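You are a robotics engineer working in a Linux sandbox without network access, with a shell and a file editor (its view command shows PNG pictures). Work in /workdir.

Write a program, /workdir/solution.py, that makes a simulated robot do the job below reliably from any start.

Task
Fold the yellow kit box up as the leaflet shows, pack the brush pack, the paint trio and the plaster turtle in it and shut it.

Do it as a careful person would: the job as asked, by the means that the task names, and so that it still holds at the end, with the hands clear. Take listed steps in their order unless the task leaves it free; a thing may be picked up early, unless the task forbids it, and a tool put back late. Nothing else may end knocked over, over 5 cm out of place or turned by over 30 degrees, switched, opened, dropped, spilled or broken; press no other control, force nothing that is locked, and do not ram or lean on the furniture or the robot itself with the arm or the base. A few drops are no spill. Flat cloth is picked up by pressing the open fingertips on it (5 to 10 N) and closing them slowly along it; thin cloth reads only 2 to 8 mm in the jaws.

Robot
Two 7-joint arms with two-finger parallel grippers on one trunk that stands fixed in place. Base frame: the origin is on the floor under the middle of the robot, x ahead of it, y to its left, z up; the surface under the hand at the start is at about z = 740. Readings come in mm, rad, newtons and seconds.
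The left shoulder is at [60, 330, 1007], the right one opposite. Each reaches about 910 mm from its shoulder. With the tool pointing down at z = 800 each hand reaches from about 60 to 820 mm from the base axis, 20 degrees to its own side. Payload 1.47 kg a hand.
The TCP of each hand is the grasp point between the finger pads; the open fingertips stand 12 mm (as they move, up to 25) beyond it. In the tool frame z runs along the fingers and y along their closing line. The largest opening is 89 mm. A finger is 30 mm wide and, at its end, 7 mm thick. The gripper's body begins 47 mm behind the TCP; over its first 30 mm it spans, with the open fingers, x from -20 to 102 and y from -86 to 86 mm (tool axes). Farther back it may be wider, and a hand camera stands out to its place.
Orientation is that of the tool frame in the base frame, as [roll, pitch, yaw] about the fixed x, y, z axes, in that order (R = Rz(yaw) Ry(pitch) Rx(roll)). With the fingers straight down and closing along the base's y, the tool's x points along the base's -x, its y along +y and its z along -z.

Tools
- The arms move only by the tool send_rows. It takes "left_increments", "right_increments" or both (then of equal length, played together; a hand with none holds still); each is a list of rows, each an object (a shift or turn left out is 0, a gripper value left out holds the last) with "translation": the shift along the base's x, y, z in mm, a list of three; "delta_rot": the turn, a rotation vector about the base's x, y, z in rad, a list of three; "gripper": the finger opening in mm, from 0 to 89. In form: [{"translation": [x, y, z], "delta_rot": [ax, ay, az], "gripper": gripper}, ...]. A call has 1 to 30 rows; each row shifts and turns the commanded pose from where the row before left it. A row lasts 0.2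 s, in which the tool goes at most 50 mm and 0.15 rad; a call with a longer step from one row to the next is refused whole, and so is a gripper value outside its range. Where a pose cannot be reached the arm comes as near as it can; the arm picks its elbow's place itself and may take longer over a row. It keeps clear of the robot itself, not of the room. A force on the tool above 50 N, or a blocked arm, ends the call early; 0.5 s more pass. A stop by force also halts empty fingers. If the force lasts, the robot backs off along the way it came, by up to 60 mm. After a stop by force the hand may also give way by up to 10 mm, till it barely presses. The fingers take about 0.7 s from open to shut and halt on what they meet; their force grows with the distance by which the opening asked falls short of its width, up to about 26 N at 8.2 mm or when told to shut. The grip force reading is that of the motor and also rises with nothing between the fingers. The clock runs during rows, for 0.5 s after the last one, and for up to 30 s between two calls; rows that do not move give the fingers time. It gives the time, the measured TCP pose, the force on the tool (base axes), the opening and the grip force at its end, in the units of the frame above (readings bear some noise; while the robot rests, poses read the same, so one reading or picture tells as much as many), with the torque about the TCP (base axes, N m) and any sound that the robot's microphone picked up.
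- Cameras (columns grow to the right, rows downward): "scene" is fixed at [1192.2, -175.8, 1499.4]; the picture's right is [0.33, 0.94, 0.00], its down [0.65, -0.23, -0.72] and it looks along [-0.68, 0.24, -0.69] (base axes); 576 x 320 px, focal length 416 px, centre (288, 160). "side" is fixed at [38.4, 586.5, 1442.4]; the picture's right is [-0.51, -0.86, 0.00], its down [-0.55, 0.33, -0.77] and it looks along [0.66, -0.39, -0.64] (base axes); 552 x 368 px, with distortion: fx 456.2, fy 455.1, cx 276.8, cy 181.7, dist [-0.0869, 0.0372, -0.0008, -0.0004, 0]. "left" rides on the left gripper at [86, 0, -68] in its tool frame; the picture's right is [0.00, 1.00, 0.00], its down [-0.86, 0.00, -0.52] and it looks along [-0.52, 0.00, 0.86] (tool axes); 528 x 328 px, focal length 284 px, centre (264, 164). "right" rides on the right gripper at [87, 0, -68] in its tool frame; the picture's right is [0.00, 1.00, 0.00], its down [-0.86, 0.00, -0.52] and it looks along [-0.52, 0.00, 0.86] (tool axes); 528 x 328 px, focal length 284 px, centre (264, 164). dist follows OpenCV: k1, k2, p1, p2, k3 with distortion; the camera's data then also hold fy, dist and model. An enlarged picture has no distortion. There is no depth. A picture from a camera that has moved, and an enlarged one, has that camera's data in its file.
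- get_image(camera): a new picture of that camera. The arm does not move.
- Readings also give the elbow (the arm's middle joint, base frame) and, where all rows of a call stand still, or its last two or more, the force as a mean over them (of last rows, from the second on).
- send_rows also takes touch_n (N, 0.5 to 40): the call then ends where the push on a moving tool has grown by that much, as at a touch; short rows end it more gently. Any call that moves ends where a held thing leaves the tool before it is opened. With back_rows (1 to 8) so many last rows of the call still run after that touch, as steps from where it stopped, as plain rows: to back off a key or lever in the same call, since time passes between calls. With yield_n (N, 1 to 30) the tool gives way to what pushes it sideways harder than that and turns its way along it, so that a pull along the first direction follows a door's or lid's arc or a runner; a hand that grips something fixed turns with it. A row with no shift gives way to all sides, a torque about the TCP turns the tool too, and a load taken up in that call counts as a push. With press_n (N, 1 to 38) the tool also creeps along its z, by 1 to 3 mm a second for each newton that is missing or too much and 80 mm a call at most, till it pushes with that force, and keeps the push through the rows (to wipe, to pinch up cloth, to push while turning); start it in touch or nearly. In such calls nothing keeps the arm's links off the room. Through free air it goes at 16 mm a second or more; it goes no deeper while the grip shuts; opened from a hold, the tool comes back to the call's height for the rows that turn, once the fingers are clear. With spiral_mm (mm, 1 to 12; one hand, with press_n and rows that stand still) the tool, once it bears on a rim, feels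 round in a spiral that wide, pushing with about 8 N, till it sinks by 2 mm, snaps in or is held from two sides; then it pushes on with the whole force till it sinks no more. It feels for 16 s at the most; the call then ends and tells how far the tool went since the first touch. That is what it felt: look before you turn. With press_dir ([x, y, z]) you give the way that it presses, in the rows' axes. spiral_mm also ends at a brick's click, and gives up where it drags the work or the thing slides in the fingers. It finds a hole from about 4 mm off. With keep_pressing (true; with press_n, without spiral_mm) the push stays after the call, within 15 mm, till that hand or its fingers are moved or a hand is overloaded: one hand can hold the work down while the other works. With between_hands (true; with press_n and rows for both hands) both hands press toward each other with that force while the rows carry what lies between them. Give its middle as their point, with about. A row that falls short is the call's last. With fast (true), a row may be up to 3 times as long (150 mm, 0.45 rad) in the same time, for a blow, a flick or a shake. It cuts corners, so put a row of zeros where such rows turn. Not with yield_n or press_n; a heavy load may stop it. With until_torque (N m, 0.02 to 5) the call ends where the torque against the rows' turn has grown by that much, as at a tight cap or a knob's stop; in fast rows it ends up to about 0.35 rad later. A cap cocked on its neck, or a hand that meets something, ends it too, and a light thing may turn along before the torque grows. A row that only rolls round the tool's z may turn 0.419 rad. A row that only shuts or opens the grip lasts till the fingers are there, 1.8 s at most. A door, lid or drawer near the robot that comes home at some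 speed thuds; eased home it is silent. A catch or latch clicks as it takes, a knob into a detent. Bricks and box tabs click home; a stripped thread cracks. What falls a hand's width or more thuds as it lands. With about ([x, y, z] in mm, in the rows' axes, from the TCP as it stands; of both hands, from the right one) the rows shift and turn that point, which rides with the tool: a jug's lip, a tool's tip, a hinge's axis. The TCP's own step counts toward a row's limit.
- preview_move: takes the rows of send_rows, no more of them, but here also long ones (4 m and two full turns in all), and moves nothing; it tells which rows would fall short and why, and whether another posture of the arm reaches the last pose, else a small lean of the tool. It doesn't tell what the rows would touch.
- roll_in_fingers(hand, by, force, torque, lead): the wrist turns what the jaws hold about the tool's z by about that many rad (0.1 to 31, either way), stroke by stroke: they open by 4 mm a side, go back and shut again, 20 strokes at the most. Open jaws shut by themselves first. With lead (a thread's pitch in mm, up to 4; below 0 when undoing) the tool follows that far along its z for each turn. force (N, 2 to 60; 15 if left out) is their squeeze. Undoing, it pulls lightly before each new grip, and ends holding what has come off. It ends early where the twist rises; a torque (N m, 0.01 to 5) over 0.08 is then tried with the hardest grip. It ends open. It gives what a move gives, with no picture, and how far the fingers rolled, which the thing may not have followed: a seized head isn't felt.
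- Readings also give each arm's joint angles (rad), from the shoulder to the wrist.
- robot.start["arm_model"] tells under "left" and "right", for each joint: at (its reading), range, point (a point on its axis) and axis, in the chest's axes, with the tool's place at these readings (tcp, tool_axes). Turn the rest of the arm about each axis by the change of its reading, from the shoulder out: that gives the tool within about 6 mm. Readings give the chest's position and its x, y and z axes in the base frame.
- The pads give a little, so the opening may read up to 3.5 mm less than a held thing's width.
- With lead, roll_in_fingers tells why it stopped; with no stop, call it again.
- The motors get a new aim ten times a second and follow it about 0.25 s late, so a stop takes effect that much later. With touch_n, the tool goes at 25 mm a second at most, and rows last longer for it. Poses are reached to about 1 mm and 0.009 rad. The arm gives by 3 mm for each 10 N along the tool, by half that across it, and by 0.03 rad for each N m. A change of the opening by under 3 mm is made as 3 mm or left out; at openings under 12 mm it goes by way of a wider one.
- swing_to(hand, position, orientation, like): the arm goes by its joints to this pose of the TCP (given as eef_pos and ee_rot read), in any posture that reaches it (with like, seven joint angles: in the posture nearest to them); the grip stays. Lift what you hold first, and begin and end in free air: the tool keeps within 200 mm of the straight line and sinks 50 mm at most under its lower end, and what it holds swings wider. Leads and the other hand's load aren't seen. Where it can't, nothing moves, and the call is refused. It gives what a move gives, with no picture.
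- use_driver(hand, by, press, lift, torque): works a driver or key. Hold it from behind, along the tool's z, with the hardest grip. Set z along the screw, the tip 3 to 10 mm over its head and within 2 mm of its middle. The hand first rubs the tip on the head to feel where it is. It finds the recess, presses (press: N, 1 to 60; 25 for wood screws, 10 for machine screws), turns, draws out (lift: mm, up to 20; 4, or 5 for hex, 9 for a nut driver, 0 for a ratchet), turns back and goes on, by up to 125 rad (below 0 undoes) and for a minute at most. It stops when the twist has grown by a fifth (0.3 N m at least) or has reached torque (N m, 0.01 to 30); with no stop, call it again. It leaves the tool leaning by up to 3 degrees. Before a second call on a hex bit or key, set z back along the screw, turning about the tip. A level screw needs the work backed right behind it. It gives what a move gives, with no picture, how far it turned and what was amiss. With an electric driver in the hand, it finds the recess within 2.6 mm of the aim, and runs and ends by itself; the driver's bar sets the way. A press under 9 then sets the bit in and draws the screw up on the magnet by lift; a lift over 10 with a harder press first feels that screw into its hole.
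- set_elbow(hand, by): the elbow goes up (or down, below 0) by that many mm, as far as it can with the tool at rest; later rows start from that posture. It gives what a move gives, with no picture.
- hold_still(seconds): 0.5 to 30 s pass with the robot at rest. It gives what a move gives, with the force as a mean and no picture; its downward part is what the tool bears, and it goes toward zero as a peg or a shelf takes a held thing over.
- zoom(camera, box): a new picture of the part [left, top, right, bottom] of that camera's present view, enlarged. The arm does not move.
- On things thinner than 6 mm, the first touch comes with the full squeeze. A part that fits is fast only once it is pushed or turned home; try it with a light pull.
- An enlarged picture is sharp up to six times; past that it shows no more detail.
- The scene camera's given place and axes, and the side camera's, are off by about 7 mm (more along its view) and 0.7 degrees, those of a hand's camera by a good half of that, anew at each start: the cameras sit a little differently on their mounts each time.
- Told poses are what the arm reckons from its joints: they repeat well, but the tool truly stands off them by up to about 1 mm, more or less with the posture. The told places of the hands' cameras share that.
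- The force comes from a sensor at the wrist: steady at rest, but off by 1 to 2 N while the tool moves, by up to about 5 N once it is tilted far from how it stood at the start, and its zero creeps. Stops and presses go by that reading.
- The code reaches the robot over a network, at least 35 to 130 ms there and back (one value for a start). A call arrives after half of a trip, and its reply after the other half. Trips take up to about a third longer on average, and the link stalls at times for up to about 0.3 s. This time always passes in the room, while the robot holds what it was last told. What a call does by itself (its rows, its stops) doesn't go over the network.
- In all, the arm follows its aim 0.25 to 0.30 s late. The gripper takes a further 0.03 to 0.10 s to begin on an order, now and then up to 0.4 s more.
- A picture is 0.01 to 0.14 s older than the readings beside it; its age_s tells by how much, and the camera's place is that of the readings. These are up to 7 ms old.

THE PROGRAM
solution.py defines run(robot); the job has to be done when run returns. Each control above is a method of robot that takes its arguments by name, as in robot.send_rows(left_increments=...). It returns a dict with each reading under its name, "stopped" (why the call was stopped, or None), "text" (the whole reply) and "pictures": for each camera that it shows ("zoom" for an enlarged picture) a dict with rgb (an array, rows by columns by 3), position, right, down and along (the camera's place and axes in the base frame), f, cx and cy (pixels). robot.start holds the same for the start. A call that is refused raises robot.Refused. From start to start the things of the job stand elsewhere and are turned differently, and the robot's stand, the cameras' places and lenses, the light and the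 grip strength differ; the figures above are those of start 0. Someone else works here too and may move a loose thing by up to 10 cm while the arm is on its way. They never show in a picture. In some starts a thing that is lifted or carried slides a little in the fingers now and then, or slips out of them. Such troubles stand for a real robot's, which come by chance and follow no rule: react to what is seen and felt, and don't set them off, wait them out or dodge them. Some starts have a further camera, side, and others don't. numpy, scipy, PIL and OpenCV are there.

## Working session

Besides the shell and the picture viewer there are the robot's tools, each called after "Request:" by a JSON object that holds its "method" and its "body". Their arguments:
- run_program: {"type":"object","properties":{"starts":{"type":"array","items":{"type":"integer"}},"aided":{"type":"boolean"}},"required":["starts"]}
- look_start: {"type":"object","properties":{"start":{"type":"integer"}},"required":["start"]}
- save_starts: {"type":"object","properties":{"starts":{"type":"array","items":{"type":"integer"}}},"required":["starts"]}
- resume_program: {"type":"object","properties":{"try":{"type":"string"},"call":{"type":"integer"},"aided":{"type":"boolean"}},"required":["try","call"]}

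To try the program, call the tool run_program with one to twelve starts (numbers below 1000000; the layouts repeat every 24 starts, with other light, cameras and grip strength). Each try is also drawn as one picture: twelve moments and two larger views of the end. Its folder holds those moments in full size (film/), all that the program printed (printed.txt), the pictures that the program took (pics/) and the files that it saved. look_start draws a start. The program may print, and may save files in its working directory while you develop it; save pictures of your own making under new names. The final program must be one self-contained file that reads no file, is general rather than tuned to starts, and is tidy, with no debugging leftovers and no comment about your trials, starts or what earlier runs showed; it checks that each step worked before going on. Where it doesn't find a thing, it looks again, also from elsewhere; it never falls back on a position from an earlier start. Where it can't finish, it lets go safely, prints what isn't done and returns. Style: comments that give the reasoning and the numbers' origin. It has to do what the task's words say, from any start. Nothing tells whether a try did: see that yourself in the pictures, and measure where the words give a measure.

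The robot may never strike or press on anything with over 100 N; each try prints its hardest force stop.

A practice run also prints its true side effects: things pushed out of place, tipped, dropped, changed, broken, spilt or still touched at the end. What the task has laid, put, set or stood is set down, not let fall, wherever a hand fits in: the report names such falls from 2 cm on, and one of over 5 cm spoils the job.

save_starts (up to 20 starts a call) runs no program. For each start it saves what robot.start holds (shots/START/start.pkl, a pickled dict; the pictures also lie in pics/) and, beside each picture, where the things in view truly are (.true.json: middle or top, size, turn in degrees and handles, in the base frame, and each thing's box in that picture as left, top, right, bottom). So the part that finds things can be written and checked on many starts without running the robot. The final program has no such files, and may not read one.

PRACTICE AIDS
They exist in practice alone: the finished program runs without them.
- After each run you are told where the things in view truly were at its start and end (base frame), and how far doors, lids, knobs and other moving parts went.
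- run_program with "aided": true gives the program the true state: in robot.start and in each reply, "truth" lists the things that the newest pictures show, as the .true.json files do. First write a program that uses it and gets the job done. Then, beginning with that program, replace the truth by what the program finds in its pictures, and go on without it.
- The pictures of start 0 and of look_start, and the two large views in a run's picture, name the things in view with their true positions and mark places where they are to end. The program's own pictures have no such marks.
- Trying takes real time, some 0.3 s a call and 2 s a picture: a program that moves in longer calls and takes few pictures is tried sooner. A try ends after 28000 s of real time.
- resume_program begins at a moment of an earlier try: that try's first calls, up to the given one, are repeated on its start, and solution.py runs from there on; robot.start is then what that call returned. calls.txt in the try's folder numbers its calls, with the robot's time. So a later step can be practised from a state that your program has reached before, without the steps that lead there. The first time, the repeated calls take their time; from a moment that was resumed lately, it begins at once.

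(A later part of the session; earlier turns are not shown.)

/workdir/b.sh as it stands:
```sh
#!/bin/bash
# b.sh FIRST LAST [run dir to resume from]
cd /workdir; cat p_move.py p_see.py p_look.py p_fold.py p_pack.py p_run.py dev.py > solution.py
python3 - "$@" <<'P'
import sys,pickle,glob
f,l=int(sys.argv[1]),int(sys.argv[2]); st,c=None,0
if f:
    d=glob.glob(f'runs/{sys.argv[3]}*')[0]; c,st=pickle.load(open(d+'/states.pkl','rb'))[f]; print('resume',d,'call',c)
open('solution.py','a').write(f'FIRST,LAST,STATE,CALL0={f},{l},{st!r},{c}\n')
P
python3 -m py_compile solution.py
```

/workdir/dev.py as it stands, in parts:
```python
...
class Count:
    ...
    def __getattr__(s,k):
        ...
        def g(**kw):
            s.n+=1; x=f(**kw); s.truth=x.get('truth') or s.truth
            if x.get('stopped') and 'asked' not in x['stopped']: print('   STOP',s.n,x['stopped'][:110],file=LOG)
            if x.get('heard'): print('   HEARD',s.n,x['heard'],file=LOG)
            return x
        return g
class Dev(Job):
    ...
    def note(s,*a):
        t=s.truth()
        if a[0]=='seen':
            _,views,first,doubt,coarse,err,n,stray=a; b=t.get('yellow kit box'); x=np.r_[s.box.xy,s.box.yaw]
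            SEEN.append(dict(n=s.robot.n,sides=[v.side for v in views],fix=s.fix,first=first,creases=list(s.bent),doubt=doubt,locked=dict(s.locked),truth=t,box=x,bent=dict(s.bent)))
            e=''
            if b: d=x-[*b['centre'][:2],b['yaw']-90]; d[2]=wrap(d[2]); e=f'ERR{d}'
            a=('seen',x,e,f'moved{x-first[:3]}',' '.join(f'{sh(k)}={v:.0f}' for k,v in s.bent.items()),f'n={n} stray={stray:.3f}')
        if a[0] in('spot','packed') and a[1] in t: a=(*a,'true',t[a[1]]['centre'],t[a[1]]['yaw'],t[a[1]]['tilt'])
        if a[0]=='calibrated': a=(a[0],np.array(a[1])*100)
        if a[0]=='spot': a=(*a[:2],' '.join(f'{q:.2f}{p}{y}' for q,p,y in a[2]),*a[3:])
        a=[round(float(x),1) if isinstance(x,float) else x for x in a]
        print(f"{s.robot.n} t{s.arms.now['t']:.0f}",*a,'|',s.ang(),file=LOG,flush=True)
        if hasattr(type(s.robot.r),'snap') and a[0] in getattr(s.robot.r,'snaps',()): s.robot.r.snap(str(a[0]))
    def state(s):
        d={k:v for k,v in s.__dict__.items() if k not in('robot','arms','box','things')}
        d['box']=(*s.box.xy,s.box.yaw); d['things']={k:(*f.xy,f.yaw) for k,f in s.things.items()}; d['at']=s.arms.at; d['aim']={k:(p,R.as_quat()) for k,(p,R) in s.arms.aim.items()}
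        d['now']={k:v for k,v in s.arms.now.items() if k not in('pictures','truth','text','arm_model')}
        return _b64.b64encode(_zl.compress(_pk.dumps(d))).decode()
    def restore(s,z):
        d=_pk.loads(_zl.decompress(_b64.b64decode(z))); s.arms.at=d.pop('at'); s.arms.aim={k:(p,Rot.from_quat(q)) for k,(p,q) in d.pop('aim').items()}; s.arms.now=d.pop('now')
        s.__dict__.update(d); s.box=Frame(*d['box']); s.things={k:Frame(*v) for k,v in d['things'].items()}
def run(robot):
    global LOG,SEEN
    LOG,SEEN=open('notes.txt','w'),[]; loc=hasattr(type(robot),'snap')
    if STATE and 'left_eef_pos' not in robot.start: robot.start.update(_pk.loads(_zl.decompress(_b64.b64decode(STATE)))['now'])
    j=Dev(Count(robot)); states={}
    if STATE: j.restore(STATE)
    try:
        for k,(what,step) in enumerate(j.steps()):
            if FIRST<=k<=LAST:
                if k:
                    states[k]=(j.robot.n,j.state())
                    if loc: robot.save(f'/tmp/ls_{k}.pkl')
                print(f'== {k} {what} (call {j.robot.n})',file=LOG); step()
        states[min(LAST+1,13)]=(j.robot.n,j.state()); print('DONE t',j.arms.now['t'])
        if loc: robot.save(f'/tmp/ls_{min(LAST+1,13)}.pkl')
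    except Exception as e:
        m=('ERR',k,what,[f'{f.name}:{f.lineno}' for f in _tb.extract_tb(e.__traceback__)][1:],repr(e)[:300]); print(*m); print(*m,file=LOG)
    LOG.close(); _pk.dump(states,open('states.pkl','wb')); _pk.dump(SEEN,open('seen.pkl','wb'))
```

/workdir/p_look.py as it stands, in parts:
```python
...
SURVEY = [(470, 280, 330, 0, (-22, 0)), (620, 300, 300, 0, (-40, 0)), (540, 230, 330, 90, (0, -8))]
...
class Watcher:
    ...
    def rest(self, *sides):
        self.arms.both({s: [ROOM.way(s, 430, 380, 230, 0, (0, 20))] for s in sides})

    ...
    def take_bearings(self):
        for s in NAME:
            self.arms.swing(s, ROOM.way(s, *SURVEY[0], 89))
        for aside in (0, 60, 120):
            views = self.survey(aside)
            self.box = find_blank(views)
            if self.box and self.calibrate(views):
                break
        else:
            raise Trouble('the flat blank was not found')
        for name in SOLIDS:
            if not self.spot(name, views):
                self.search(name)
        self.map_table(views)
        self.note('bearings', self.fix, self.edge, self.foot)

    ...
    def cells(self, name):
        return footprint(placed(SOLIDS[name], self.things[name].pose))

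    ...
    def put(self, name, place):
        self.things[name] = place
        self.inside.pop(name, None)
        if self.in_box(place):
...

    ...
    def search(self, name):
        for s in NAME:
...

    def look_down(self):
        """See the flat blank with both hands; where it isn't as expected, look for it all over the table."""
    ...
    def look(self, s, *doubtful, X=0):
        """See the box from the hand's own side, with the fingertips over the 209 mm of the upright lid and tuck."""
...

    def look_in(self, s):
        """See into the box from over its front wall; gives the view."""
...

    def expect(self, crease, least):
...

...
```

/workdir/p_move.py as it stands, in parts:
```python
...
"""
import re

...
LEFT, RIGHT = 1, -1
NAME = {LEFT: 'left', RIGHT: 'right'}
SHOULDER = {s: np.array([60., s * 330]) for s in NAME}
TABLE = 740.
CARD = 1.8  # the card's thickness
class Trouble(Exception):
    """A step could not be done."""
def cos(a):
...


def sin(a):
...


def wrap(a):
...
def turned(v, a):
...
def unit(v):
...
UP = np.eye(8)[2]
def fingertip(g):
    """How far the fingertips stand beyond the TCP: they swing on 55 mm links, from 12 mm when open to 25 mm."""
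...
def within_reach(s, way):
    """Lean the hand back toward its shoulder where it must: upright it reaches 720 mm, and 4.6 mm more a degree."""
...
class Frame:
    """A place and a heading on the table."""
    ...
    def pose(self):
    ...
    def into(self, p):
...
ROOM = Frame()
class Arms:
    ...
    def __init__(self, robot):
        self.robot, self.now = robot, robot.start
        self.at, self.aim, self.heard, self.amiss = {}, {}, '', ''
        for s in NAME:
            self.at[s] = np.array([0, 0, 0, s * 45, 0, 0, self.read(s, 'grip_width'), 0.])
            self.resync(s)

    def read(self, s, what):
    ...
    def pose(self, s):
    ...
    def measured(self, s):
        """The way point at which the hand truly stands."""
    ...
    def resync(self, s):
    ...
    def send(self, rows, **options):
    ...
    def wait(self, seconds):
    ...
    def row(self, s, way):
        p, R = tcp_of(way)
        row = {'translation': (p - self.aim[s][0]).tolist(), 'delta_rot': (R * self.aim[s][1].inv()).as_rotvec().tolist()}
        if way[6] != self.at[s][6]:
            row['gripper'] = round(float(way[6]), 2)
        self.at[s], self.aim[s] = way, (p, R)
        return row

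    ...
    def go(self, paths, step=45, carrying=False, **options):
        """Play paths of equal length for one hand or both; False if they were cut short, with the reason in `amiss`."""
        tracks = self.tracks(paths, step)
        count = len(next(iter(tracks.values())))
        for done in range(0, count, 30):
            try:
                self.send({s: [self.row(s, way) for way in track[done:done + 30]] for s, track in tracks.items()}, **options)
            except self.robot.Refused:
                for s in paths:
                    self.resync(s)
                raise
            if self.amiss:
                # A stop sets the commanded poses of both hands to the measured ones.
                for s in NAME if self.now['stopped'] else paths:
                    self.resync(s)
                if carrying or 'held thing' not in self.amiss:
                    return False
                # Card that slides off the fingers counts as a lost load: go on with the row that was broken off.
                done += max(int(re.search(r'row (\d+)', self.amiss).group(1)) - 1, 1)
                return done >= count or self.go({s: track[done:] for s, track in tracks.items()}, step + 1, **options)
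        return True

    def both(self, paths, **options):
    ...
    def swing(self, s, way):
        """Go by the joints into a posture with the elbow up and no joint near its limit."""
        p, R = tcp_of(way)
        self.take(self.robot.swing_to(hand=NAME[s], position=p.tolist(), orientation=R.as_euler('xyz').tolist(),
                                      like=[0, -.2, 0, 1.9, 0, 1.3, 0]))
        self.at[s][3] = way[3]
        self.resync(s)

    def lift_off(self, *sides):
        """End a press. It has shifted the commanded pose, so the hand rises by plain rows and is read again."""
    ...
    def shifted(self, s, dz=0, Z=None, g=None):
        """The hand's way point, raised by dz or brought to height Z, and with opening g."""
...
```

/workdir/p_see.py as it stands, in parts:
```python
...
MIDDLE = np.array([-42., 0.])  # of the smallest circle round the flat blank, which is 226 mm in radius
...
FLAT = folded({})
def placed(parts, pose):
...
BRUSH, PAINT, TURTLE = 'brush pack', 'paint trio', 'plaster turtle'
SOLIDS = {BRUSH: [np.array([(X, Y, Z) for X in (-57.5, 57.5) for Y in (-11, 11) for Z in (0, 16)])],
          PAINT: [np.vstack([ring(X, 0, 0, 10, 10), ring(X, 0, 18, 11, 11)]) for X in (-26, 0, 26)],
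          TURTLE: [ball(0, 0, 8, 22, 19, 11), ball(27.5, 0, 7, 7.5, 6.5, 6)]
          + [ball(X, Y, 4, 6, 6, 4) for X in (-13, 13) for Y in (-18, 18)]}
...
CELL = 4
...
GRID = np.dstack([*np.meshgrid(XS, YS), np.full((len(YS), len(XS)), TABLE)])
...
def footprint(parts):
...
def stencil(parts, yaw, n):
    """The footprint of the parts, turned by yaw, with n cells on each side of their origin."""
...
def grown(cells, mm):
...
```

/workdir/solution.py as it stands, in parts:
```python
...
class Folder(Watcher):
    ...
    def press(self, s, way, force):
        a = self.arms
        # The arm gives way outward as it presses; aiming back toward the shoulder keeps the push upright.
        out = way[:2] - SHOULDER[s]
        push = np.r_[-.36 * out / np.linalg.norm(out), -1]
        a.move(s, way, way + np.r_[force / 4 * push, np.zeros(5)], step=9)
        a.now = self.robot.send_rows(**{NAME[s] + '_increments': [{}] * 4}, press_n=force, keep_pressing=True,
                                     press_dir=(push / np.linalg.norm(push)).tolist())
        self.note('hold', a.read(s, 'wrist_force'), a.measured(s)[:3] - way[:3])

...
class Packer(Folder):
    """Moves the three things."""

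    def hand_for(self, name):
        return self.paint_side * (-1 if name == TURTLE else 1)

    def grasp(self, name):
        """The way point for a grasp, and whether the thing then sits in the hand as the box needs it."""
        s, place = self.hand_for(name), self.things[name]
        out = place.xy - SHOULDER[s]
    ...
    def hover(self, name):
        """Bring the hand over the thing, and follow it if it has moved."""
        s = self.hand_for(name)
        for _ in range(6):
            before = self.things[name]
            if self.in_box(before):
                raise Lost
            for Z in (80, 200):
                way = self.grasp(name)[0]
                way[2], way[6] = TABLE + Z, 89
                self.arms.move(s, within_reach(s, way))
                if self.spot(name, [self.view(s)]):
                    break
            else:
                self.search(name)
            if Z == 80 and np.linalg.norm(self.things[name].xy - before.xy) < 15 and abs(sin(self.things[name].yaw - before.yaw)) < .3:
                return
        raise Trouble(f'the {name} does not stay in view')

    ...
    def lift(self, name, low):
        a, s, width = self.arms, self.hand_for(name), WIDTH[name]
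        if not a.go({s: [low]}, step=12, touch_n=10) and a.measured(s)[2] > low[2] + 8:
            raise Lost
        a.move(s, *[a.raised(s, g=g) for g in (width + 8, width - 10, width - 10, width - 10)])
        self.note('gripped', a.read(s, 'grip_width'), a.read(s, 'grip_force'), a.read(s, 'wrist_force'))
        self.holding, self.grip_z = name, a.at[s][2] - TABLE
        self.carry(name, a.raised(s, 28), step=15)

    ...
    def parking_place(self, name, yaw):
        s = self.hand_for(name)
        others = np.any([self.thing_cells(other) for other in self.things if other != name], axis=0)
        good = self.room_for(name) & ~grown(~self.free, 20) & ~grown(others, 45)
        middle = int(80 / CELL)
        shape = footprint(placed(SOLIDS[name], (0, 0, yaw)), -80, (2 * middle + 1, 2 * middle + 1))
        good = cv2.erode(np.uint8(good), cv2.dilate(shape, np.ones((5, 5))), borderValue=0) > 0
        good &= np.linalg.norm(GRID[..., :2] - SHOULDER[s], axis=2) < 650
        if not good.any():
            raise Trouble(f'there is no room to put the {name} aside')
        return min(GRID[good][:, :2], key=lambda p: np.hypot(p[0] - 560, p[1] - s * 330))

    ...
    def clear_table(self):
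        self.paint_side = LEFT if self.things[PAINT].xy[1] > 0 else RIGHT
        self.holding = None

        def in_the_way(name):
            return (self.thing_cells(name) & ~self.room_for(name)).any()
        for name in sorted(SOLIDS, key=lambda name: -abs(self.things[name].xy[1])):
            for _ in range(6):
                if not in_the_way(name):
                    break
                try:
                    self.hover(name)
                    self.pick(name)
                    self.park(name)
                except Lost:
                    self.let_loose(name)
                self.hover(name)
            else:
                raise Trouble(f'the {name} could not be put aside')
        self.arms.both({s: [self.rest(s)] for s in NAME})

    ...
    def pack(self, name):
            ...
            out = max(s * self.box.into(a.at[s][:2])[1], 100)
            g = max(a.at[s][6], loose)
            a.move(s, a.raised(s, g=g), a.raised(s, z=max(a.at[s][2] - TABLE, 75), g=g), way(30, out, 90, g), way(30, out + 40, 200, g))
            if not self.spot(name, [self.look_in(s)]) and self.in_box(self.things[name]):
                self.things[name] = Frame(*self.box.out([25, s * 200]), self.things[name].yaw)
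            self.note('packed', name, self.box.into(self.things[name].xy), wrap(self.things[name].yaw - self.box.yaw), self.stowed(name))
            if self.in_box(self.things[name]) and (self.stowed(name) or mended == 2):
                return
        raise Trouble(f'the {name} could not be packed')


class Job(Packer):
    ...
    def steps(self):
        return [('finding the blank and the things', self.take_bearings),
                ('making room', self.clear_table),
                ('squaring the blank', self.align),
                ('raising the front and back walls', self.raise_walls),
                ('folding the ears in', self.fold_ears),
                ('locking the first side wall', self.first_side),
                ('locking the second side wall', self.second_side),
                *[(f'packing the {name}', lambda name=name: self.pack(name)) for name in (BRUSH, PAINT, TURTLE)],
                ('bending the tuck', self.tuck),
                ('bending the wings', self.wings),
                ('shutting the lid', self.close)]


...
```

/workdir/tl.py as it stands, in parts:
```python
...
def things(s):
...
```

```bash
cd /workdir && python3 - <<'E'
s=open('p_move.py').read()
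s=s.replace('''        self.at[s][3] = way[3]
        self.resync(s)
''','''        self.at[s], self.aim[s] = way, (p, R)
''')
open('p_move.py','w').write(s)
s=open('p_look.py').read()
s=s.replace("self.arms.swing(s, ROOM.way(s, *SURVEY[0], 89))","self.arms.swing(s, ROOM.way(s, *SURVEY[0], self.arms.at[s][6]))")
open('p_look.py','w').write(s)
E
cat > p_fold.py <<'E'


# ---------------------------------------------------------------------------------------------------- folding
#
# A crease that is held at an angle for a few seconds keeps about 0.64 * (angle - 10) degrees. So the long walls
# go to 154 degrees and the ears and wings to about 160, to stay square, and the tuck to 135, to stay at 77.
# The long creases need about 0.12 N m, far more than the blank's weight gives: it has to be held down.
# The arm is soft: it gives about 0.4 mm/N upward and 0.6 mm/N along its reach, and the two are coupled.

# Pairs of places on the flat blank for two fingertips, far apart and in four directions.
SPOTS = [((0, 125), (0, -125)), ((78, 110), (-162, -103)), ((78, -110), (-162, 103)), ((82, 0), (-232, 0))]


class Folder(Watcher):
    """Sets the box up and shuts it."""

    def __init__(self, robot):
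        super().__init__(robot)
        self.holder = None  # how the box is held: ('floor' or 'wall', the hand, its way out)

    def press(self, s, way, force):
        """Press the shut fingers on the card at this way point, and keep pressing till the hand is moved."""
        # The arm gives way outward as it presses; aiming 20 degrees toward the shoulder keeps the card in place.
        push = np.r_[-.36 * unit(way[:2] - SHOULDER[s]), -1]
        self.arms.move(s, way, way + np.r_[force / 4 * push, np.zeros(5)], step=9)
        self.arms.send({s: [{}] * 4}, press_n=force, keep_pressing=True, press_dir=unit(push).tolist())
        self.note('hold', self.arms.read(s, 'wrist_force'), self.arms.measured(s)[:3] - way[:3])

    def pin(self, s, X, Y, lean=48, via=30, force=26):
        """Pin the blank to the table, leaning far out of the other hand's way. The fingertip is 6.5 mm thick."""
        way = self.box.way(s, X, Y, CARD + 6.5 * sin(lean), 0, (0, lean))
        self.arms.move(s, self.box.way(s, X, Y + 30, via, 0, (0, lean)), way + 9 * UP)
        self.press(s, way, force)

    def hold_floor(self, s):
        """Press on the floor between the raised walls, the knuckles passing in front of the lid."""
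        def way(X, Y, Z):
            return self.box.way(s, X, Y, Z, 90, (4, 14))
        if self.holder and self.holder[:2] == ('floor', s):
            return
        self.release()
        self.look(s)
        touch = way(8, 50, CARD + 15 * sin(14))
        self.arms.move(s, way(20, 110, 110), way(12, 55, 75), touch + 9 * UP)
        self.press(s, touch, 26)
        self.holder = 'floor', s, [way(12, 55, 80), self.box.way(s, 30, 170, 120, 60, (0, 25))]

    def hold_wall(self, s, y=0):
        """Grip a locked side wall, leaning forward from under the lid's wing, and slide the box square and to y."""
        def way(X, Y, Z, g, lean=(34, 0)):
            return self.box.way(s, X, Y, Z, 0, lean, g)
        if self.holder and self.holder[:2] == ('wall', s):
            return
        a, wall = self.arms, 88.3
        self.release()
        a.move(-s, self.box.way(-s, 40, 170, 200, 40, (10, 15), 30))
        self.look(s)
        a.move(s, way(45, 150, 110, 30, (30, 15)), way(38, wall, 78, 30), *[way(15, wall, 39, g) for g in (30, 15, 0, 0, 0)])
        self.note('wall gripped', a.read(s, 'wrist_force'), a.read(s, 'grip_width'))
        if not 4 < a.read(s, 'grip_width') < 12:
            raise Trouble('the fingers missed the side wall, which is 7 mm thick')
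        # A hand that leans forward reaches less far, so the box is drawn a little nearer; then it is pressed down.
        self.box = Frame(max(min(485, self.work_x()), self.edge + 45), y, 0)
        a.move(s, way(15, wall, 39, 0), way(15, wall, 35, 0), step=15)
        self.holder = 'wall', s, [*[way(15, wall, 38, g) for g in (0, 20, 30, 30)], way(36, wall, 66, 30),
                                  way(56, 90, 74, 30, (34, 12)), way(60, 180, 100, 30, (30, 20))]

    def release(self):
        if self.holder:
            (how, s, way_out), self.holder = self.holder, None
            if how == 'floor':
                self.arms.lift_off(s)
            self.arms.move(s, *way_out)

    def work_x(self):
        """Where the box is folded: in easy reach, on the table, with room for the hand's camera before the leaflet."""
        return max(min(510, self.foot - 230), self.edge + 55)

    def pivot(self):
        """Where the blank has room to turn."""
        return np.array([min(self.edge + 190, self.foot - 250), 0])

    def align(self):
        """Bring the blank square before the robot, with 20 mm of table before the tuck for a finger to stand on."""
        goal, meant = Frame(max(self.edge + 280, 535), 0, 0), None
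        for _ in range(14):
            self.look_down()
            off = goal.into(self.box.xy)
            if -8 < off[0] < 10 and abs(off[1]) < 25 and abs(self.box.yaw) < 5:
                return
            now = np.r_[self.box.out(MIDDLE), self.box.yaw]
            if abs(now[2]) < 25:
                move = np.r_[goal.out(MIDDLE), 0] - now
            else:
                move = np.r_[self.pivot(), 0] - now
                move[2] *= np.linalg.norm(move[:2]) < 40
            if meant is not None:
                # The arms give and the fingertips creep: allow for what the last stroke fell short by.
                short = np.r_[meant[:2] - now[:2], wrap(meant[2] - now[2])]
                move += np.clip(short, [-10, -10, -5], [10, 10, 5]) * (short * move > 0)
            # In a turn of more than 60 degrees a fingertip could creep off the card.
            self.stroke(now[:2] + move[:2], np.clip(move[2], -60, 60))
            meant = np.r_[self.box.out(MIDDLE), self.box.yaw]
        raise Trouble('the blank does not come square')

    def stroke(self, goal, want):
        """Slide the blank's middle to `goal` with a fingertip of each hand, and turn it by as much of `want` as they can."""
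        a, b, choices = self.arms, self.box, []
        origin, shares = b.out(MIDDLE), np.linspace(0, 1, 9)
        for pair in SPOTS + [pair[::-1] for pair in SPOTS]:
            # The line between the hands stays within 55 degrees of the shoulders' line, or the arms would cross.
            across = b.out(pair[0]) - b.out(pair[1])
            axis = wrap(np.degrees(np.arctan2(across[1], across[0])) - 90)
            turn = np.clip(axis + want, -55, 55) - axis
            lines = np.array([[origin + t * (goal - origin) + turned(spot - MIDDLE, b.yaw + t * turn) for t in shares]
                              for spot in pair])
            overhang = max(self.edge + 15 - lines[..., 0].min(), 0)
            if abs(axis) <= 55:
                choices.append((abs(want - turn) + .05 * max(abs(axis), abs(axis + turn)) + 10 * overhang, turn, lines))
        _, turn, lines = min(choices, key=lambda c: c[0])
        ways = {}
        for s, line in zip((LEFT, RIGHT), lines):
            # Far out the hand leans back. It turns with the card, since a fingertip that twists on it slips easily.
            back = np.clip((np.linalg.norm(line - SHOULDER[s], axis=1).max() - 600) / 7, 0, 25)
            touch = CARD + 13 * sin(back) + 6.5 * sin(15)
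            ways[s] = [Frame(*p, (t - .5) * turn).way(s, 0, 0, touch - 4, 0, (-back, 15)) for p, t in zip(line, shares)]
        a.both({s: [w[0] + 110 * UP, w[0] + 14 * UP] for s, w in ways.items()})
        a.both({s: w[:1] for s, w in ways.items()}, step=9)
        # A stroke that is cut short does no harm: the next look tells how far the blank has come.
        a.go({s: w[:1] * 3 + w[1:] for s, w in ways.items()}, step=11, press_n=8, press_dir=[0, 0, -1])
        a.lift_off(*NAME)
        a.both({s: [a.shifted(s, Z=110)] for s in NAME})
        self.box = Frame(*(goal - turned(MIDDLE, b.yaw + turn)), b.yaw + turn)
        self.note('stroke', turn, self.box.xy, self.box.yaw)

    def pry(self, s, way, L, preload):
        """Lift the free edge of a flat flap of length L by a pad's friction, till its crease keeps it off the table.

        way(r, z, lean, tilt) places the middle of the pad's lower edge, r from the crease and z over the table.
        The pad is pushed `preload` mm against the flap, which gives about 1.3 N a millimetre.
        """
        def corner(r, z):
            # A level pad would ride over the card; tilted, one corner of its 30 mm reaches down to the table.
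            return way(r, z + 14.7 * sin(18), 4, 18)
        a, origin = self.arms, corner(0, 0)[:3]
        outward = corner(1, 0)[:3] - origin
        # The push lifts the hand or presses it down by a third of its length, as it goes away from the shoulder or not.
        rise = preload / 3 * outward[:2] @ unit(origin[:2] - SHOULDER[s])
        a.move(s, corner(L + 6, 90), corner(L + 6, 10))
        a.resync(s)
        # Feel the table beside the flap, then the flap's edge, and follow that edge's arc.
        a.move(s, corner(L + 6, -1.5), step=8)
        low = a.measured(s)[2] - origin[2]
        a.move(s, corner(L + 1, low - 2.5), corner(L + 1 - preload, low - 2.5 - rise), step=4)
        off = np.clip((a.measured(s)[:3] - origin) @ outward - L, -2.5, 2.5)
        self.note('at edge', low, off, a.read(s, 'wrist_force'))
        arc = [(t, L - preload + t / 26) for t in (0, 0, 2, 4, 6, 9, 12, 15, 19, 24, 30, 38, 48, 58)]
        a.move(s, *[corner(off + r * cos(t), r * sin(t) + low - rise - 2 * (t == 0)) for t, r in arc])
        self.note('lifting', a.read(s, 'wrist_force'))
        a.move(s, corner(L * cos(50) + 8, L * sin(58) + 4), corner(L + 10, 34))

    def stand(self, s, way, L, depth):
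        """Push a pried flap up to 78 degrees from underneath, ending with the pad `depth` mm below its edge."""
        arc = [way(L + 8, 4, 4)]
        for t in (12, 20, 30, 40, 50, 60, 70, 78):
            below = 7 + (depth - 7) * max(t - 30, 0) / 48
            lean = min(4 + t / 4, 12)
            arc.append(way((L - 1.5) * cos(t) - below * sin(lean) + sin(t), 1 + L * sin(t) - below * cos(lean), lean))
        self.arms.move(s, *arc)
        self.note('stood', self.arms.read(s, 'wrist_force'))

    def take_flap(self, s, crease, way, L, preload, depth, pinch, X):
        """Raise a flap and pinch it as a handle; pinch(g) places the fingers on it."""
        a = self.arms
        # The pad slips with too little preload and rides over the edge with too much.
        for more in (0, .8, -.7, 1.5, .4, -.3):
            self.look(s, crease, X=X)
            if self.bent[crease] < 18:
                self.pry(s, way, L, preload + more)
            else:
                a.move(s, way(L + 12, 90, 4), way(L + 12, 15, 4))
            self.stand(s, way, L, depth)
            a.move(s, *[pinch(g) for g in (38, 22, 6, 0, 0, 0)])
            self.note('pinched', a.read(s, 'wrist_force'), a.read(s, 'grip_width'))
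            if a.read(s, 'grip_width') > CARD / 2:
                return
            a.move(s, pinch(30), pinch(50), pinch(50) + 70 * UP)
        raise Trouble('a flap does not come up from the table')

    def crease_long_walls(self):
        """Break the creases of the front and back walls, which are too stiff to pry, with the tuck as a handle.

        The blank is lifted by the tuck with the front wall pinned, and then again with a side wall pinned.
        """
        a, s = self.arms, RIGHT

        def tuck(r, z, lean, tilt=0):
            return self.box.way(s, -209.6 - r, 0, z, 90, (-lean, tilt), 60, -1)

        def carry(t, hinge=-52, g=0, pad=-1):
            # All from the hinge to the tuck stands t degrees over the table; the fingertips are 25 mm up the tuck.
            flap, R = 78 + t / 7, 209.6 + hinge
            X = hinge - R * cos(t) - 25 * cos(flap) - 1
            return self.box.way(s, X, 0, 1 + R * sin(t) + 25 * sin(flap), 90, (flap - 90, 0), g, pad)

        def aside(X):
            return self.box.way(LEFT, X, 170, 55, 0, (0, 45))
        a.move(s, self.box.way(s, -110, 200, 200, 45, g=89))
        self.pin(LEFT, -135, 30, lean=40, via=100, force=28)
        self.take_flap(s, 'tuck', tuck, L=50.3, preload=5.8, depth=25, pinch=lambda g: carry(0, g=g), X=-110)
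        a.lift_off(LEFT)
        a.move(LEFT, aside(-110))
        self.box = Frame(self.work_x(), 0, 0)
        a.both({s: [carry(8)], LEFT: [aside(82)]}, step=25)
        # 56 degrees leave the front wall's edge some 20 mm over the table: room for a finger.
        self.pin(LEFT, 82, 45)
        a.move(s, *[carry(t, 52) for t in range(8, 57, 6)])
        a.wait(3)
        self.note('front taut', a.read(s, 'wrist_force'))
        a.move(s, *[carry(t, 52) for t in range(50, 25, -6)])
        a.lift_off(LEFT)
        a.move(LEFT, a.shifted(LEFT, Z=55), aside(82))
        a.both({s: [carry(16, 52), carry(8)], LEFT: [aside(82), aside(0)]}, step=25)
        # 120 degrees leave the back wall and the lid steep enough for the hand to get behind them.
        self.pin(LEFT, 0, 137)
        a.move(s, *[carry(t) for t in range(16, 121, 8)])
        a.wait(4)
        self.note('taut', a.read(s, 'wrist_force'))
        a.move(s, *[carry(t) for t in range(110, 69, -8)], carry(68, g=40, pad=0), carry(68, g=40) + 40 * UP)
        a.move(s, a.shifted(s, Z=225))
        self.bent.update(front=22, back=58, lid=0, tuck=5)
        self.look(s, 'back', 'front')
        self.expect('back', 40)
        self.expect('front', 10)

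    def behind(self, s, end, t, r=44, aside=0):
        """The shut fingers' narrow side on the outside of the front (end 1) or back (-1) wall, r from its crease.

        The wall stands at t degrees. The fingers' middle is 15 mm behind that side, and clear of the thumb notch.
        """
        lean = np.clip(50 - t / 2, 10, 10 if end > 0 else 22)
        return self.box.way(s, end * (52 + 15 + r * cos(t)), 30 + aside, r * sin(t) - cos(t) - 1.6, 0, (end * lean, .75 * aside))

    def overbend(self, s, end):
        """Hold a long wall at 154 degrees, making up for what the arm gives."""
        a, t = self.arms, 154
        along = self.behind(s, end, 155)[:3] - self.behind(s, end, 154)[:3]
        for _ in range(3):
            a.move(s, self.behind(s, end, t), step=6)
            missing = (self.behind(s, end, 153)[:3] - a.measured(s)[:3]) @ along / (along @ along)
            self.note('over', missing, a.read(s, 'wrist_force'))
            if missing < 1.5:
                break
            t += min(missing, 3)
        a.wait(5)

    def long_walls(self):
        a, s = self.arms, RIGHT

        def back(*args):
            return self.behind(s, -1, *args)

        def front(*args):
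            return self.behind(s, 1, *args)
        if self.bent:
            self.look(s, 'back', 'front', 'tuck')
        if self.bent.get('back', 0) < 40:
            self.crease_long_walls()
        else:
            self.pin(LEFT, 0, 137, via=60)
            self.look(s)
        if self.bent['back'] < 82:
            # Round the tuck's end and push high on the lid; further over, slide down to the wall itself.
            a.move(s, back(90, 240), back(55, 275), back(35, 230), back(38, 170), back(45, 142))
            a.move(s, *[back(t, 142) for t in range(54, 135, 8)], back(134, 100), back(138, 60), back(140))
            self.overbend(s, -1)
            a.move(s, back(138, 60), back(130, 100), *[back(t, 142) for t in range(122, 69, -13)], back(75, 250))
        if self.bent['front'] < 82:
            a.move(s, self.box.way(s, 30, 30, 235), self.box.way(s, 70, 30, 130), front(30, 75), front(5, 62))
            a.move(s, front(8, 52), front(20, 48), front(35, 45), *[front(t) for t in range(50, 141, 15)], step=15)
            self.overbend(s, 1)
            a.move(s, *[front(t) for t in range(140, 79, -15)], front(80) + 70 * UP)
        self.bent.update(front=88, back=88)
        self.look(s, 'front', 'back')
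        self.expect('front', 78)
        self.expect('back', 78)
        a.lift_off(LEFT)
        a.move(LEFT, self.box.way(LEFT, 0, 170, 110, 30, (0, 30)))

    def sweep(self, s, way, last):
        """Swing an upright flap, hinged at X = 52 and Y = 88, inward by about 160 degrees with the fingertip.

        way(X, Y, back) places the fingertip, X counting toward the flap's wall; `back` leans the hand over that wall.
        The hand leans far outward, so that only the tip comes between the walls.
        """
        a = self.arms
        arc = [way(68, 131, 14), way(47, 127, 14), way(30, 113, 8), way(11, 95, 0), way(11, 80, 0), way(15, 66, 0), last]
        a.move(s, *arc, step=15)
        self.note('swept', a.read(s, 'wrist_force'))
        a.wait(3)
        return arc[-2:2:-1]

    def ears(self, s):
        a, ears = self.arms, {-1: ('back ear', s), 1: ('front ear', s)}
        self.hold_floor(-s)
        self.look(s, *[ear for ear in ears.values() if ear in self.bent])
        a.move(s, self.box.way(s, 0, 200, 130, 40, (0, 30)))
        for end, ear in ears.items():
            def way(X, Y, back, Z=13):
                # The tip stays low on the ear, where the push doesn't tip the wall that bears it.
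                return self.box.way(s, end * X, Y, Z, 0, (end * back, 53))
            if self.bent.get(ear, 0) < 70:
                self.bent[ear] = 90
                a.move(s, way(45, 175, 0, 50), way(100, 165, 14, 20), way(98, 128, 14))
                a.move(s, *self.sweep(s, way, way(26, 57, min(0, 8 * end))), way(11, 135, 0, 35))
        a.move(s, self.box.way(s, 10, 180, 110, 30, (0, 30)))
        self.look(s, *ears.values())
        for ear in ears.values():
            self.expect(ear, 70)

    def seat(self, s):
        """Push the long walls upright again. Folding the ears leaves them leaning out, and ears that stick up jam a lock."""
        a, b = self.arms, self.box

        def front(*args):
            return self.behind(s, 1, *args)

        def back(t, r=142):
            return self.behind(s, -1, t, r, aside=20)  # the other arm passes close by here
        a.move(s, b.way(s, 95, 120, 90), front(60, 80), front(60), front(80))
        a.move(s, front(96), step=8)
        a.move(s, front(70), front(70, 90), b.way(s, 40, 200, 140), b.way(s, -140, 200, 140), back(60, 150), back(75))
        a.move(s, back(97), step=15)
        a.move(s, back(65), b.way(s, -130, 200, 140), b.way(s, 0, 220, 120))
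        self.bent.update(front=90, back=90)
        self.note('seated')

    def beside(self, s, Y, Z, lean, g, tilt=5):
        """A way point for the outer pad of a hand that works on a side wall, leaning outward by `lean`."""
        return self.box.way(s, 8, Y, Z, 0, (tilt, lean), g, -1)

    def fold_side(self, s):
        """Raise the outer wall, with the inner one as a handle, and fold the inner one over the ears."""
        a = self.arms

        def flap(r, z, lean, tilt=5):
            return self.beside(s, 151.7 + r, z, lean, 50, tilt)

        def carry(t, g=0):
            # The outer wall, 56 mm high, stands t degrees over the table, the inner one d; the top between is 4.9 mm.
            d = 76 + 14 * t / 90
            top = t + (d - t) / 5
            return self.beside(s, 91.8 + 56 * cos(t) + 4.9 * cos(top), 1 + 56 * sin(t) + 4.9 * sin(top), 90 - d, g)
        self.take_flap(s, ('inner', s), flap, L=53.6, preload=4.8, depth=42, pinch=lambda g: carry(10, g), X=0)
        a.move(s, *[carry(t) for t in range(20, 91, 10)])
        a.move(s, *[carry(90, g) for g in (15, 30, 45, 60, 75)])
        # The outer pad pushes close to the top, so that the crease below the narrow top yields as well as the one above.
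        for Y, Z, lean in ((86, 69, 5), (80, 66, 10), (74, 62, 15), (68, 57, 20), (63, 50, 20), (59, 42, 20), (57, 34, 20)):
            a.move(s, self.beside(s, Y, Z, lean, 75))
        self.note('over', a.read(s, 'wrist_force'))
        a.wait(2)
        a.move(s, self.beside(s, 58, 60, 22, 85), self.beside(s, 75, 85, 26, 85))
        self.bent.update({('outer', s): 50, ('top', s): 56, ('inner', s): 26})

    def lock_side(self, s):
        """Roll the inner wall down between the jaws, and push its two tabs home with the palm on the wall's top."""
        a, b = self.arms, self.box

        def way(*args):
            return self.beside(s, *args)

        def palm(Z, g):
            # Leaning forward, the hand clears the lid, and the edge of its palm meets the wall's top at about Z = 22.
            return b.way(s, -26, 91.8, Z, 0, (37, 0), g, -1)
        a.move(s, way(105, 85, 30, 85), way(135, 62, 35, 85), way(148, 40, 35, 85), way(135, 22, 35, 85))
        a.move(s, *[way(90.8 + 46 * cos(t) + sin(t), 1 + 46 * sin(t) - cos(t), 35 + t / 9, 85) for t in (40, 60, 75, 90)], step=15)
        a.move(s, way(91.8, 48, 47, 68), way(91.8, 48, 47, 50), step=15)
        a.move(s, way(91.8, 46, 22, 42), way(91.8, 39, 5, 34), way(91.8, 29, 0, 26), step=8)
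        self.note('rolled', a.read(s, 'wrist_force'))
        a.move(s, palm(31, 26), palm(33, 20), palm(35, 14), palm(35, 14), step=12)
        # Press lightly till the jaws shut on the doubled wall, so that the tabs don't catch on the floor; then with
        # 30 N, at 1.8 N a millimetre. Opening the jaws now and then lets the walls slide between the pads.
        a.heard, Z, force = '', 18, 8
        for g in (14, 0, 0, 12) + (0, 0, 12) * 6:
            low = palm(Z, g)
            low[:2] -= (22 - Z) * .2 * unit(low[:2] - SHOULDER[s])
            whole = a.go({s: [low] * 7}, step=6)
            self.note('palm', Z, g, a.read(s, 'wrist_force'), a.read(s, 'grip_width'), a.heard)
            if a.heard.count('click') >= 2:
                break
            if g == 0:
                force = 30 if a.read(s, 'grip_width') < 8.5 else 8
            Z = np.clip(Z - (force - a.read(s, 'wrist_force')[2]) / 1.8, -14, 24) if whole else Z + 6
        low[6] = 12
        a.move(s, low + 4 * UP, low + 4 * UP, low + 8 * UP)
        a.move(s, palm(28, 12), step=10)
        a.move(s, *[b.way(s, -26, 88.3, 28, 0, (37, 0), 26)] * 2, b.way(s, 5, 88.3, 85, 0, (20, 0), 26))
        self.note('locked', a.heard)
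        if 'click' not in a.heard:
            raise Trouble('the tabs of the side wall do not click home')
        for crease in ('outer', 'top', 'inner', 'front ear', 'back ear'):
            self.bent.pop((crease, s), None)
            self.locked[crease, s] = 90
        a.move(s, b.way(s, 20, 130, 140, 40, (10, 10), 50))

    def side_wall(self, s):
        if ('outer', s) not in self.locked:
            self.hold_floor(-s)
            begun = ('outer', s) in self.bent
            if begun:
                self.look(s, ('outer', s), ('top', s), ('inner', s))
            if begun or not self.locked:
                self.seat(s)
            if begun:
                self.look(s)
            else:
                self.fold_side(s)
            self.lock_side(s)
        # A wall that isn't locked would lean far out, and the box would not fit its model.
        self.look(s)
        self.release()

    def tuck(self):
        """Bend the tuck with the right hand, while the left one holds the upright lid across the crease of its wing."""
        a, s = self.arms, RIGHT

        def hold(out, g):
            return self.box.way(LEFT, -53, 72 + out * sin(60), 110 + out * cos(60), 90, (0, 60), g)

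        def push(t, g=60):
            # The front fingertip is on the tuck, 36 mm from its crease, which is 158 mm up; the tuck is bent by t degrees.
            X = -53 + 36 * sin(t) - cos(t) - 6.5 * np.clip(2 * cos(t), 0, 1)
            return self.box.way(s, X, 8, 158.4 + 36 * cos(t) + 4 * sin(t), 90, (0, 15), g, 1)
        self.rest(s)
        self.look(LEFT, 'tuck')
        a.move(LEFT, hold(110, 40), hold(75, 40), *[hold(0, g) for g in (40, 20, 0, 0, 0)])
        self.note('wing held', a.read(LEFT, 'wrist_force'), a.read(LEFT, 'grip_width'))
        if a.read(LEFT, 'grip_width') < CARD / 2:
            raise Trouble('the fingers missed the lid')
        a.move(s, push(-15) + 42 * UP, push(-15))
        a.move(s, *[push(t, min(60, 195 - 1.2 * t)) for t in np.linspace(-15, 135, 15)], step=15)
        a.wait(3)
        self.note('tuck bent', a.read(s, 'wrist_force'))
        a.move(s, *[push(t) for t in (120, 105, 90, 70, 45)], push(45) + 40 * UP)
        a.move(LEFT, hold(0, 20), hold(0, 40), hold(0, 40), hold(90, 40), self.box.way(LEFT, -20, 220, 160, 30, (0, 50)))
        self.bent['tuck'] = 77
        self.look(s, 'tuck')
        self.expect('tuck', 55)

    def wing(self, s):
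        a, wing = self.arms, ('wing', s)

        def way(X, Y, back, Z=100):
            # A wing is like an ear of the back wall, but higher up and with its crease 6 mm further in.
            return self.box.way(s, -1 - X, Y - 6, Z, 0, (-back, 53))
        self.hold_wall(-s)
        self.look(s)
        a.move(s, way(20, 210, 0, 130), way(100, 175, 14), way(98, 128, 14))
        a.move(s, *self.sweep(s, way, way(28, 58, -8)), way(5, 150, 0, 120))
        self.bent[wing] = 90
        self.look(s, wing)
        self.expect(wing, 78)  # any flatter, and it would land on the side wall

    def lower_lid(self, s, begin):
        """Take the lid and the tuck between the open fingers, and swing them down from `begin` to 71 degrees."""
        a, b = self.arms, self.box

        def on_lid(t, along, off, lean, g, pad=0):
            # The lid is t degrees from upright; the place is given from its hinge, and the lean from the lid.
            X, Z = turned([off, along], -t) + [-52, 57.5]
            return b.way(s, X, 22, Z, 90 + (t + lean) / 7.5, (t + lean, 15), g, pad)

        def push(bend, g):
            return on_lid(begin, 104.9 + 28 * cos(bend), 28 * sin(bend) - cos(bend), -30, g, 1)

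        def vee(t):
            # A fingertip is on the lid and one on the tuck, 28 mm from their crease, and they hold it at 122 degrees:
            # so the tuck's edge passes inside the front wall.
            deep = 28 * cos(29) - 4
            return on_lid(t, 101.4 - deep * cos(29), deep * sin(29), -29, 56 * sin(29) + 2)
        a.move(s, b.way(s, -70, 150, 215, 60, (-10, 25), 60), on_lid(begin, 157.5, -23, -30, 60))
        a.move(s, push(40, 60), push(60, 56), push(80, 48), push(95, 41), push(110, 36), step=10)
        self.note('tuck bent', a.read(s, 'wrist_force'))
        for t in [begin] + [t for t in (11, 22, 33, 40, 46, 52, 59, 65, 71) if t > begin]:
            if t > 33:
                self.release()  # the wing is about to come down where the other hand holds the wall
            a.move(s, vee(t), step=10 if t <= 33 else 8)
            self.note('vee', t, a.read(s, 'wrist_force'))

    def shut(self):
        a, s = self.arms, RIGHT

        def top(t, lean=-5, g=60):
            # The rear fingertip is on the lid, 73 mm from its hinge; the lid is t degrees from upright.
            return self.box.way(s, -52 + 73 * sin(t) - cos(t), 22, 62 + 73 * cos(t), 90 + lean / 7.5, (lean, 15), g, -1)
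        if not self.holder:
            self.look(s, 'lid')
        if self.bent['lid'] < 20:
            self.hold_wall(-s)
        if self.bent['lid'] < 70:
            self.lower_lid(s, self.bent['lid'] if self.bent['lid'] > 8 else 0)
            a.move(s, top(72, 38, 32), top(73, 22, 48), top(75, 5), step=10)
        else:
            a.move(s, top(60) + 40 * UP, top(65))
        # Aiming past flat makes up for what the arm gives. The friction of the tuck and the wings then holds the lid.
        for t in (80, 85, 89, 92, 95, 98):
            a.move(s, top(t), step=6)
            self.note('top', t, a.read(s, 'wrist_force'))
        a.wait(4)
        a.move(s, a.shifted(s, 15), a.shifted(s, 100))
        self.bent['lid'] = 90
        self.look(s, 'lid')
        self.expect('lid', 84)  # the fit reads a flat lid as 86 to 90 degrees
        self.rest(*NAME)
E
cat > p_pack.py <<'E'


# ---------------------------------------------------------------------------------------------------- packing

WIDTH = {BRUSH: 22, PAINT: 22, TURTLE: 48}
LOW = {BRUSH: 6, PAINT: 6, TURTLE: 2}  # the fingertips' height in the grasp; the turtle is taken by its legs
# X, Y, az and lean of the hand that sets each thing down in the box: the brush pack along the front wall, the paint
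# trio along a side wall, the turtle beside it with its head to the lid. All lie flat on the floor, leave a gap at
# the walls for the tuck and the wings, and let the hand in between the walls and past the lid.
BERTH = {BRUSH: (25, -17, 90, (-6, 0)), PAINT: (-9, 55, 6, (10, -5)), TURTLE: (-14, 15, 0, (12, 0))}
NOD = {BRUSH: 0, PAINT: 8, TURTLE: 5}  # the hand's forward lean in the grasp, to suit its lean in the box
OVER = 82  # the fingertips' height when a thing passes over the 57 mm walls


class Lost(Exception):
    """A thing was missed, or has slipped out of the fingers."""


class Packer(Folder):
    """Moves the three things."""

    def __init__(self, robot):
        super().__init__(robot)
        self.paint_side = RIGHT
        self.load = self.grasped = None  # the thing in the fingers, and the way point at which it was taken

    def hand_for(self, name):
        return self.paint_side * (-1 if name == TURTLE else 1)

    def grasp(self, name):
        """The way point for a grasp, and whether the thing then sits in the hand as its berth needs."""
        s, place = self.hand_for(name), self.things[name]
        out = place.xy - SHOULDER[s]
        bearing = np.degrees(np.arctan2(out[1], out[0]))
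        az, other = sorted((wrap(place.yaw + half - bearing) for half in (0, 180)), key=lambda az: abs(az - s * 35))
        fits = True
        if name == TURTLE and abs(wrap(az + bearing - place.yaw)) < 90:
            # Its head has to point away from the camera, if the wrist can turn that far.
            fits = abs(other) < 140
            az = other if fits else az
        way = np.array([*place.xy, TABLE, az + bearing, *turned([NOD[name], 0], az + bearing), 0, 0])
        leaned = within_reach(s, way.copy())
        return leaned, fits and np.abs(leaned - way).max() < 3

    def clear_y(self, name):
        """Where the box must stand for the open hand to get at the thing past the lid's wings; None if it does."""
        X, Y = self.box.into(self.things[name].xy)
        # The knuckles need 120 mm beside the wing's 130. Further out than 160 mm the box would meet parked things.
        y = np.clip(self.box.xy[1] + Y - np.copysign(250, Y), -160, 160)
        return y if self.locked and abs(X) < 220 and (self.box.xy[1] - y) * np.sign(Y) > 20 else None

    def hover(self, name):
        """Bring the open hand over the thing, and follow it if it has moved."""
        s = self.hand_for(name)
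        for _ in range(6):
            before = self.things[name]
            for Z in (80, 200):
                if name in self.inside or self.clear_y(name) is not None:
                    raise Lost
                way = self.grasp(name)[0]
                way[2], way[6] = TABLE + Z, 89
                self.arms.move(s, within_reach(s, way))
                if self.spot(name, [self.view(s)]):
                    break
            else:
                self.search(name)
            after = self.things[name]
            if Z == 80 and np.linalg.norm(after.xy - before.xy) < 15 and abs(sin(after.yaw - before.yaw)) < .3:
                return
        raise Trouble(f'the {name} does not stay in view')

    def pick(self, name):
        """Take the thing from the table, with a last look from close by."""
        s, aimed, low = self.hand_for(name), self.things[name], self.grasp(name)[0]
        # A leaning hand has to stay higher, by what the lowest corner of its fingers dips.
        along, across = turned(low[4:6], -low[3])
        low[2] += LOW[name] + 8 * abs(sin(along)) + (WIDTH[name] / 2 + 4) * abs(sin(across))
        low[6] = WIDTH[name] + 20
        self.arms.move(s, low + 35 * UP)
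        if self.spot(name, [self.view(s)]) and np.linalg.norm(self.things[name].xy - aimed.xy) > 7:
            raise Lost
        self.lift(name, low)

    def lift(self, name, low):
        a, s, width = self.arms, self.hand_for(name), WIDTH[name]
        if not a.go({s: [low]}, step=12, touch_n=10) and a.measured(s)[2] > low[2] + 8:
            raise Lost
        # The jaws give their full force from 8 mm under the thing's width.
        a.move(s, *[a.shifted(s, g=g) for g in (width + 8, width - 10, width - 10, width - 10)])
        self.note('gripped', a.read(s, 'grip_width'), a.read(s, 'grip_force'), a.read(s, 'wrist_force'))
        self.load, self.grasped = name, a.at[s].copy()
        self.carry(a.shifted(s, 28), step=15)

    def in_hand(self):
        """The frame of the thing in the fingers."""
        way = self.arms.at[self.hand_for(self.load)]
        return Frame(*way[:2], self.things[self.load].yaw + way[3] - self.grasped[3])

    def carry(self, *ways, step=30, **options):
        a, name = self.arms, self.load
        s = self.hand_for(name)
        whole = a.go({s: ways}, step=step, carrying=True, **options)
        self.note('carried', a.read(s, 'grip_width'), a.read(s, 'wrist_force'), a.measured(s)[2] - TABLE)
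        # Lying on its side a thing is up to 6 mm narrower; empty jaws are 10 mm narrower.
        if a.read(s, 'grip_width') < WIDTH[name] - 8 or 'held thing' in a.amiss:
            self.put(name, self.in_hand())
            self.load = None
            raise Lost
        if not whole and not options:
            raise Trouble(f'the way with the {name} was blocked ({a.amiss})')

    def lower(self):
        """Lower the load till it stands; gives how much higher that is than where it was taken."""
        s = self.hand_for(self.load)
        self.carry(self.arms.shifted(s, Z=self.grasped[2] - TABLE - 2), step=5, touch_n=3)
        return self.arms.measured(s)[2] - self.grasped[2]

    def let_go(self):
        """Open the fingers only a little, as there may be walls and other things beside them."""
        a, name = self.arms, self.load
        s, g = self.hand_for(name), WIDTH[name] + 5
        self.put(name, self.in_hand())
        self.load = None
        a.move(s, *[a.shifted(s, g=g)] * 3, a.shifted(s, 26, g=g), step=12)

    def room(self):
        """The cells that are out of the way: of the hands beside the box, and of the blank on its way to the pivot."""
        lane = np.abs(GRID[..., 1]) < 285
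        if not self.locked:
            slide = [*(self.pivot() - self.box.out(MIDDLE)), 0]
            lane |= grown(footprint([np.r_[part, part + slide] for part in placed(FLAT, self.box.pose)]), 25)
        return ~lane

    def parking_place(self, name, yaw):
        """A free place with room for the fingers round the thing, as near as may be to the middle of the hand's reach."""
        s = self.hand_for(name)
        good = self.room() & ~grown(~self.free, 20)
        for other in set(SOLIDS) - {name} - set(self.inside):
            good &= ~grown(self.cells(other), 45)
        shape = cv2.dilate(stencil(SOLIDS[name], yaw, 80 // CELL), np.ones((5, 5)))
        good = cv2.erode(np.uint8(good), shape, borderValue=0) > 0
        good &= np.linalg.norm(GRID[..., :2] - SHOULDER[s], axis=2) < 650
        if not good.any():
            raise Trouble(f'there is no room to put the {name} aside')
        return min(GRID[good][:, :2], key=lambda p: np.hypot(p[0] - 560, p[1] - s * 330))

    def park(self):
        """Carry the load to a free place, turned so that it is easy to take from there."""
        a, name = self.arms, self.load
        s = self.hand_for(name)
        way, yaw = a.at[s].copy(), self.things[name].yaw
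        # A turtle that is held the wrong way round is turned far enough to be taken the right way next time.
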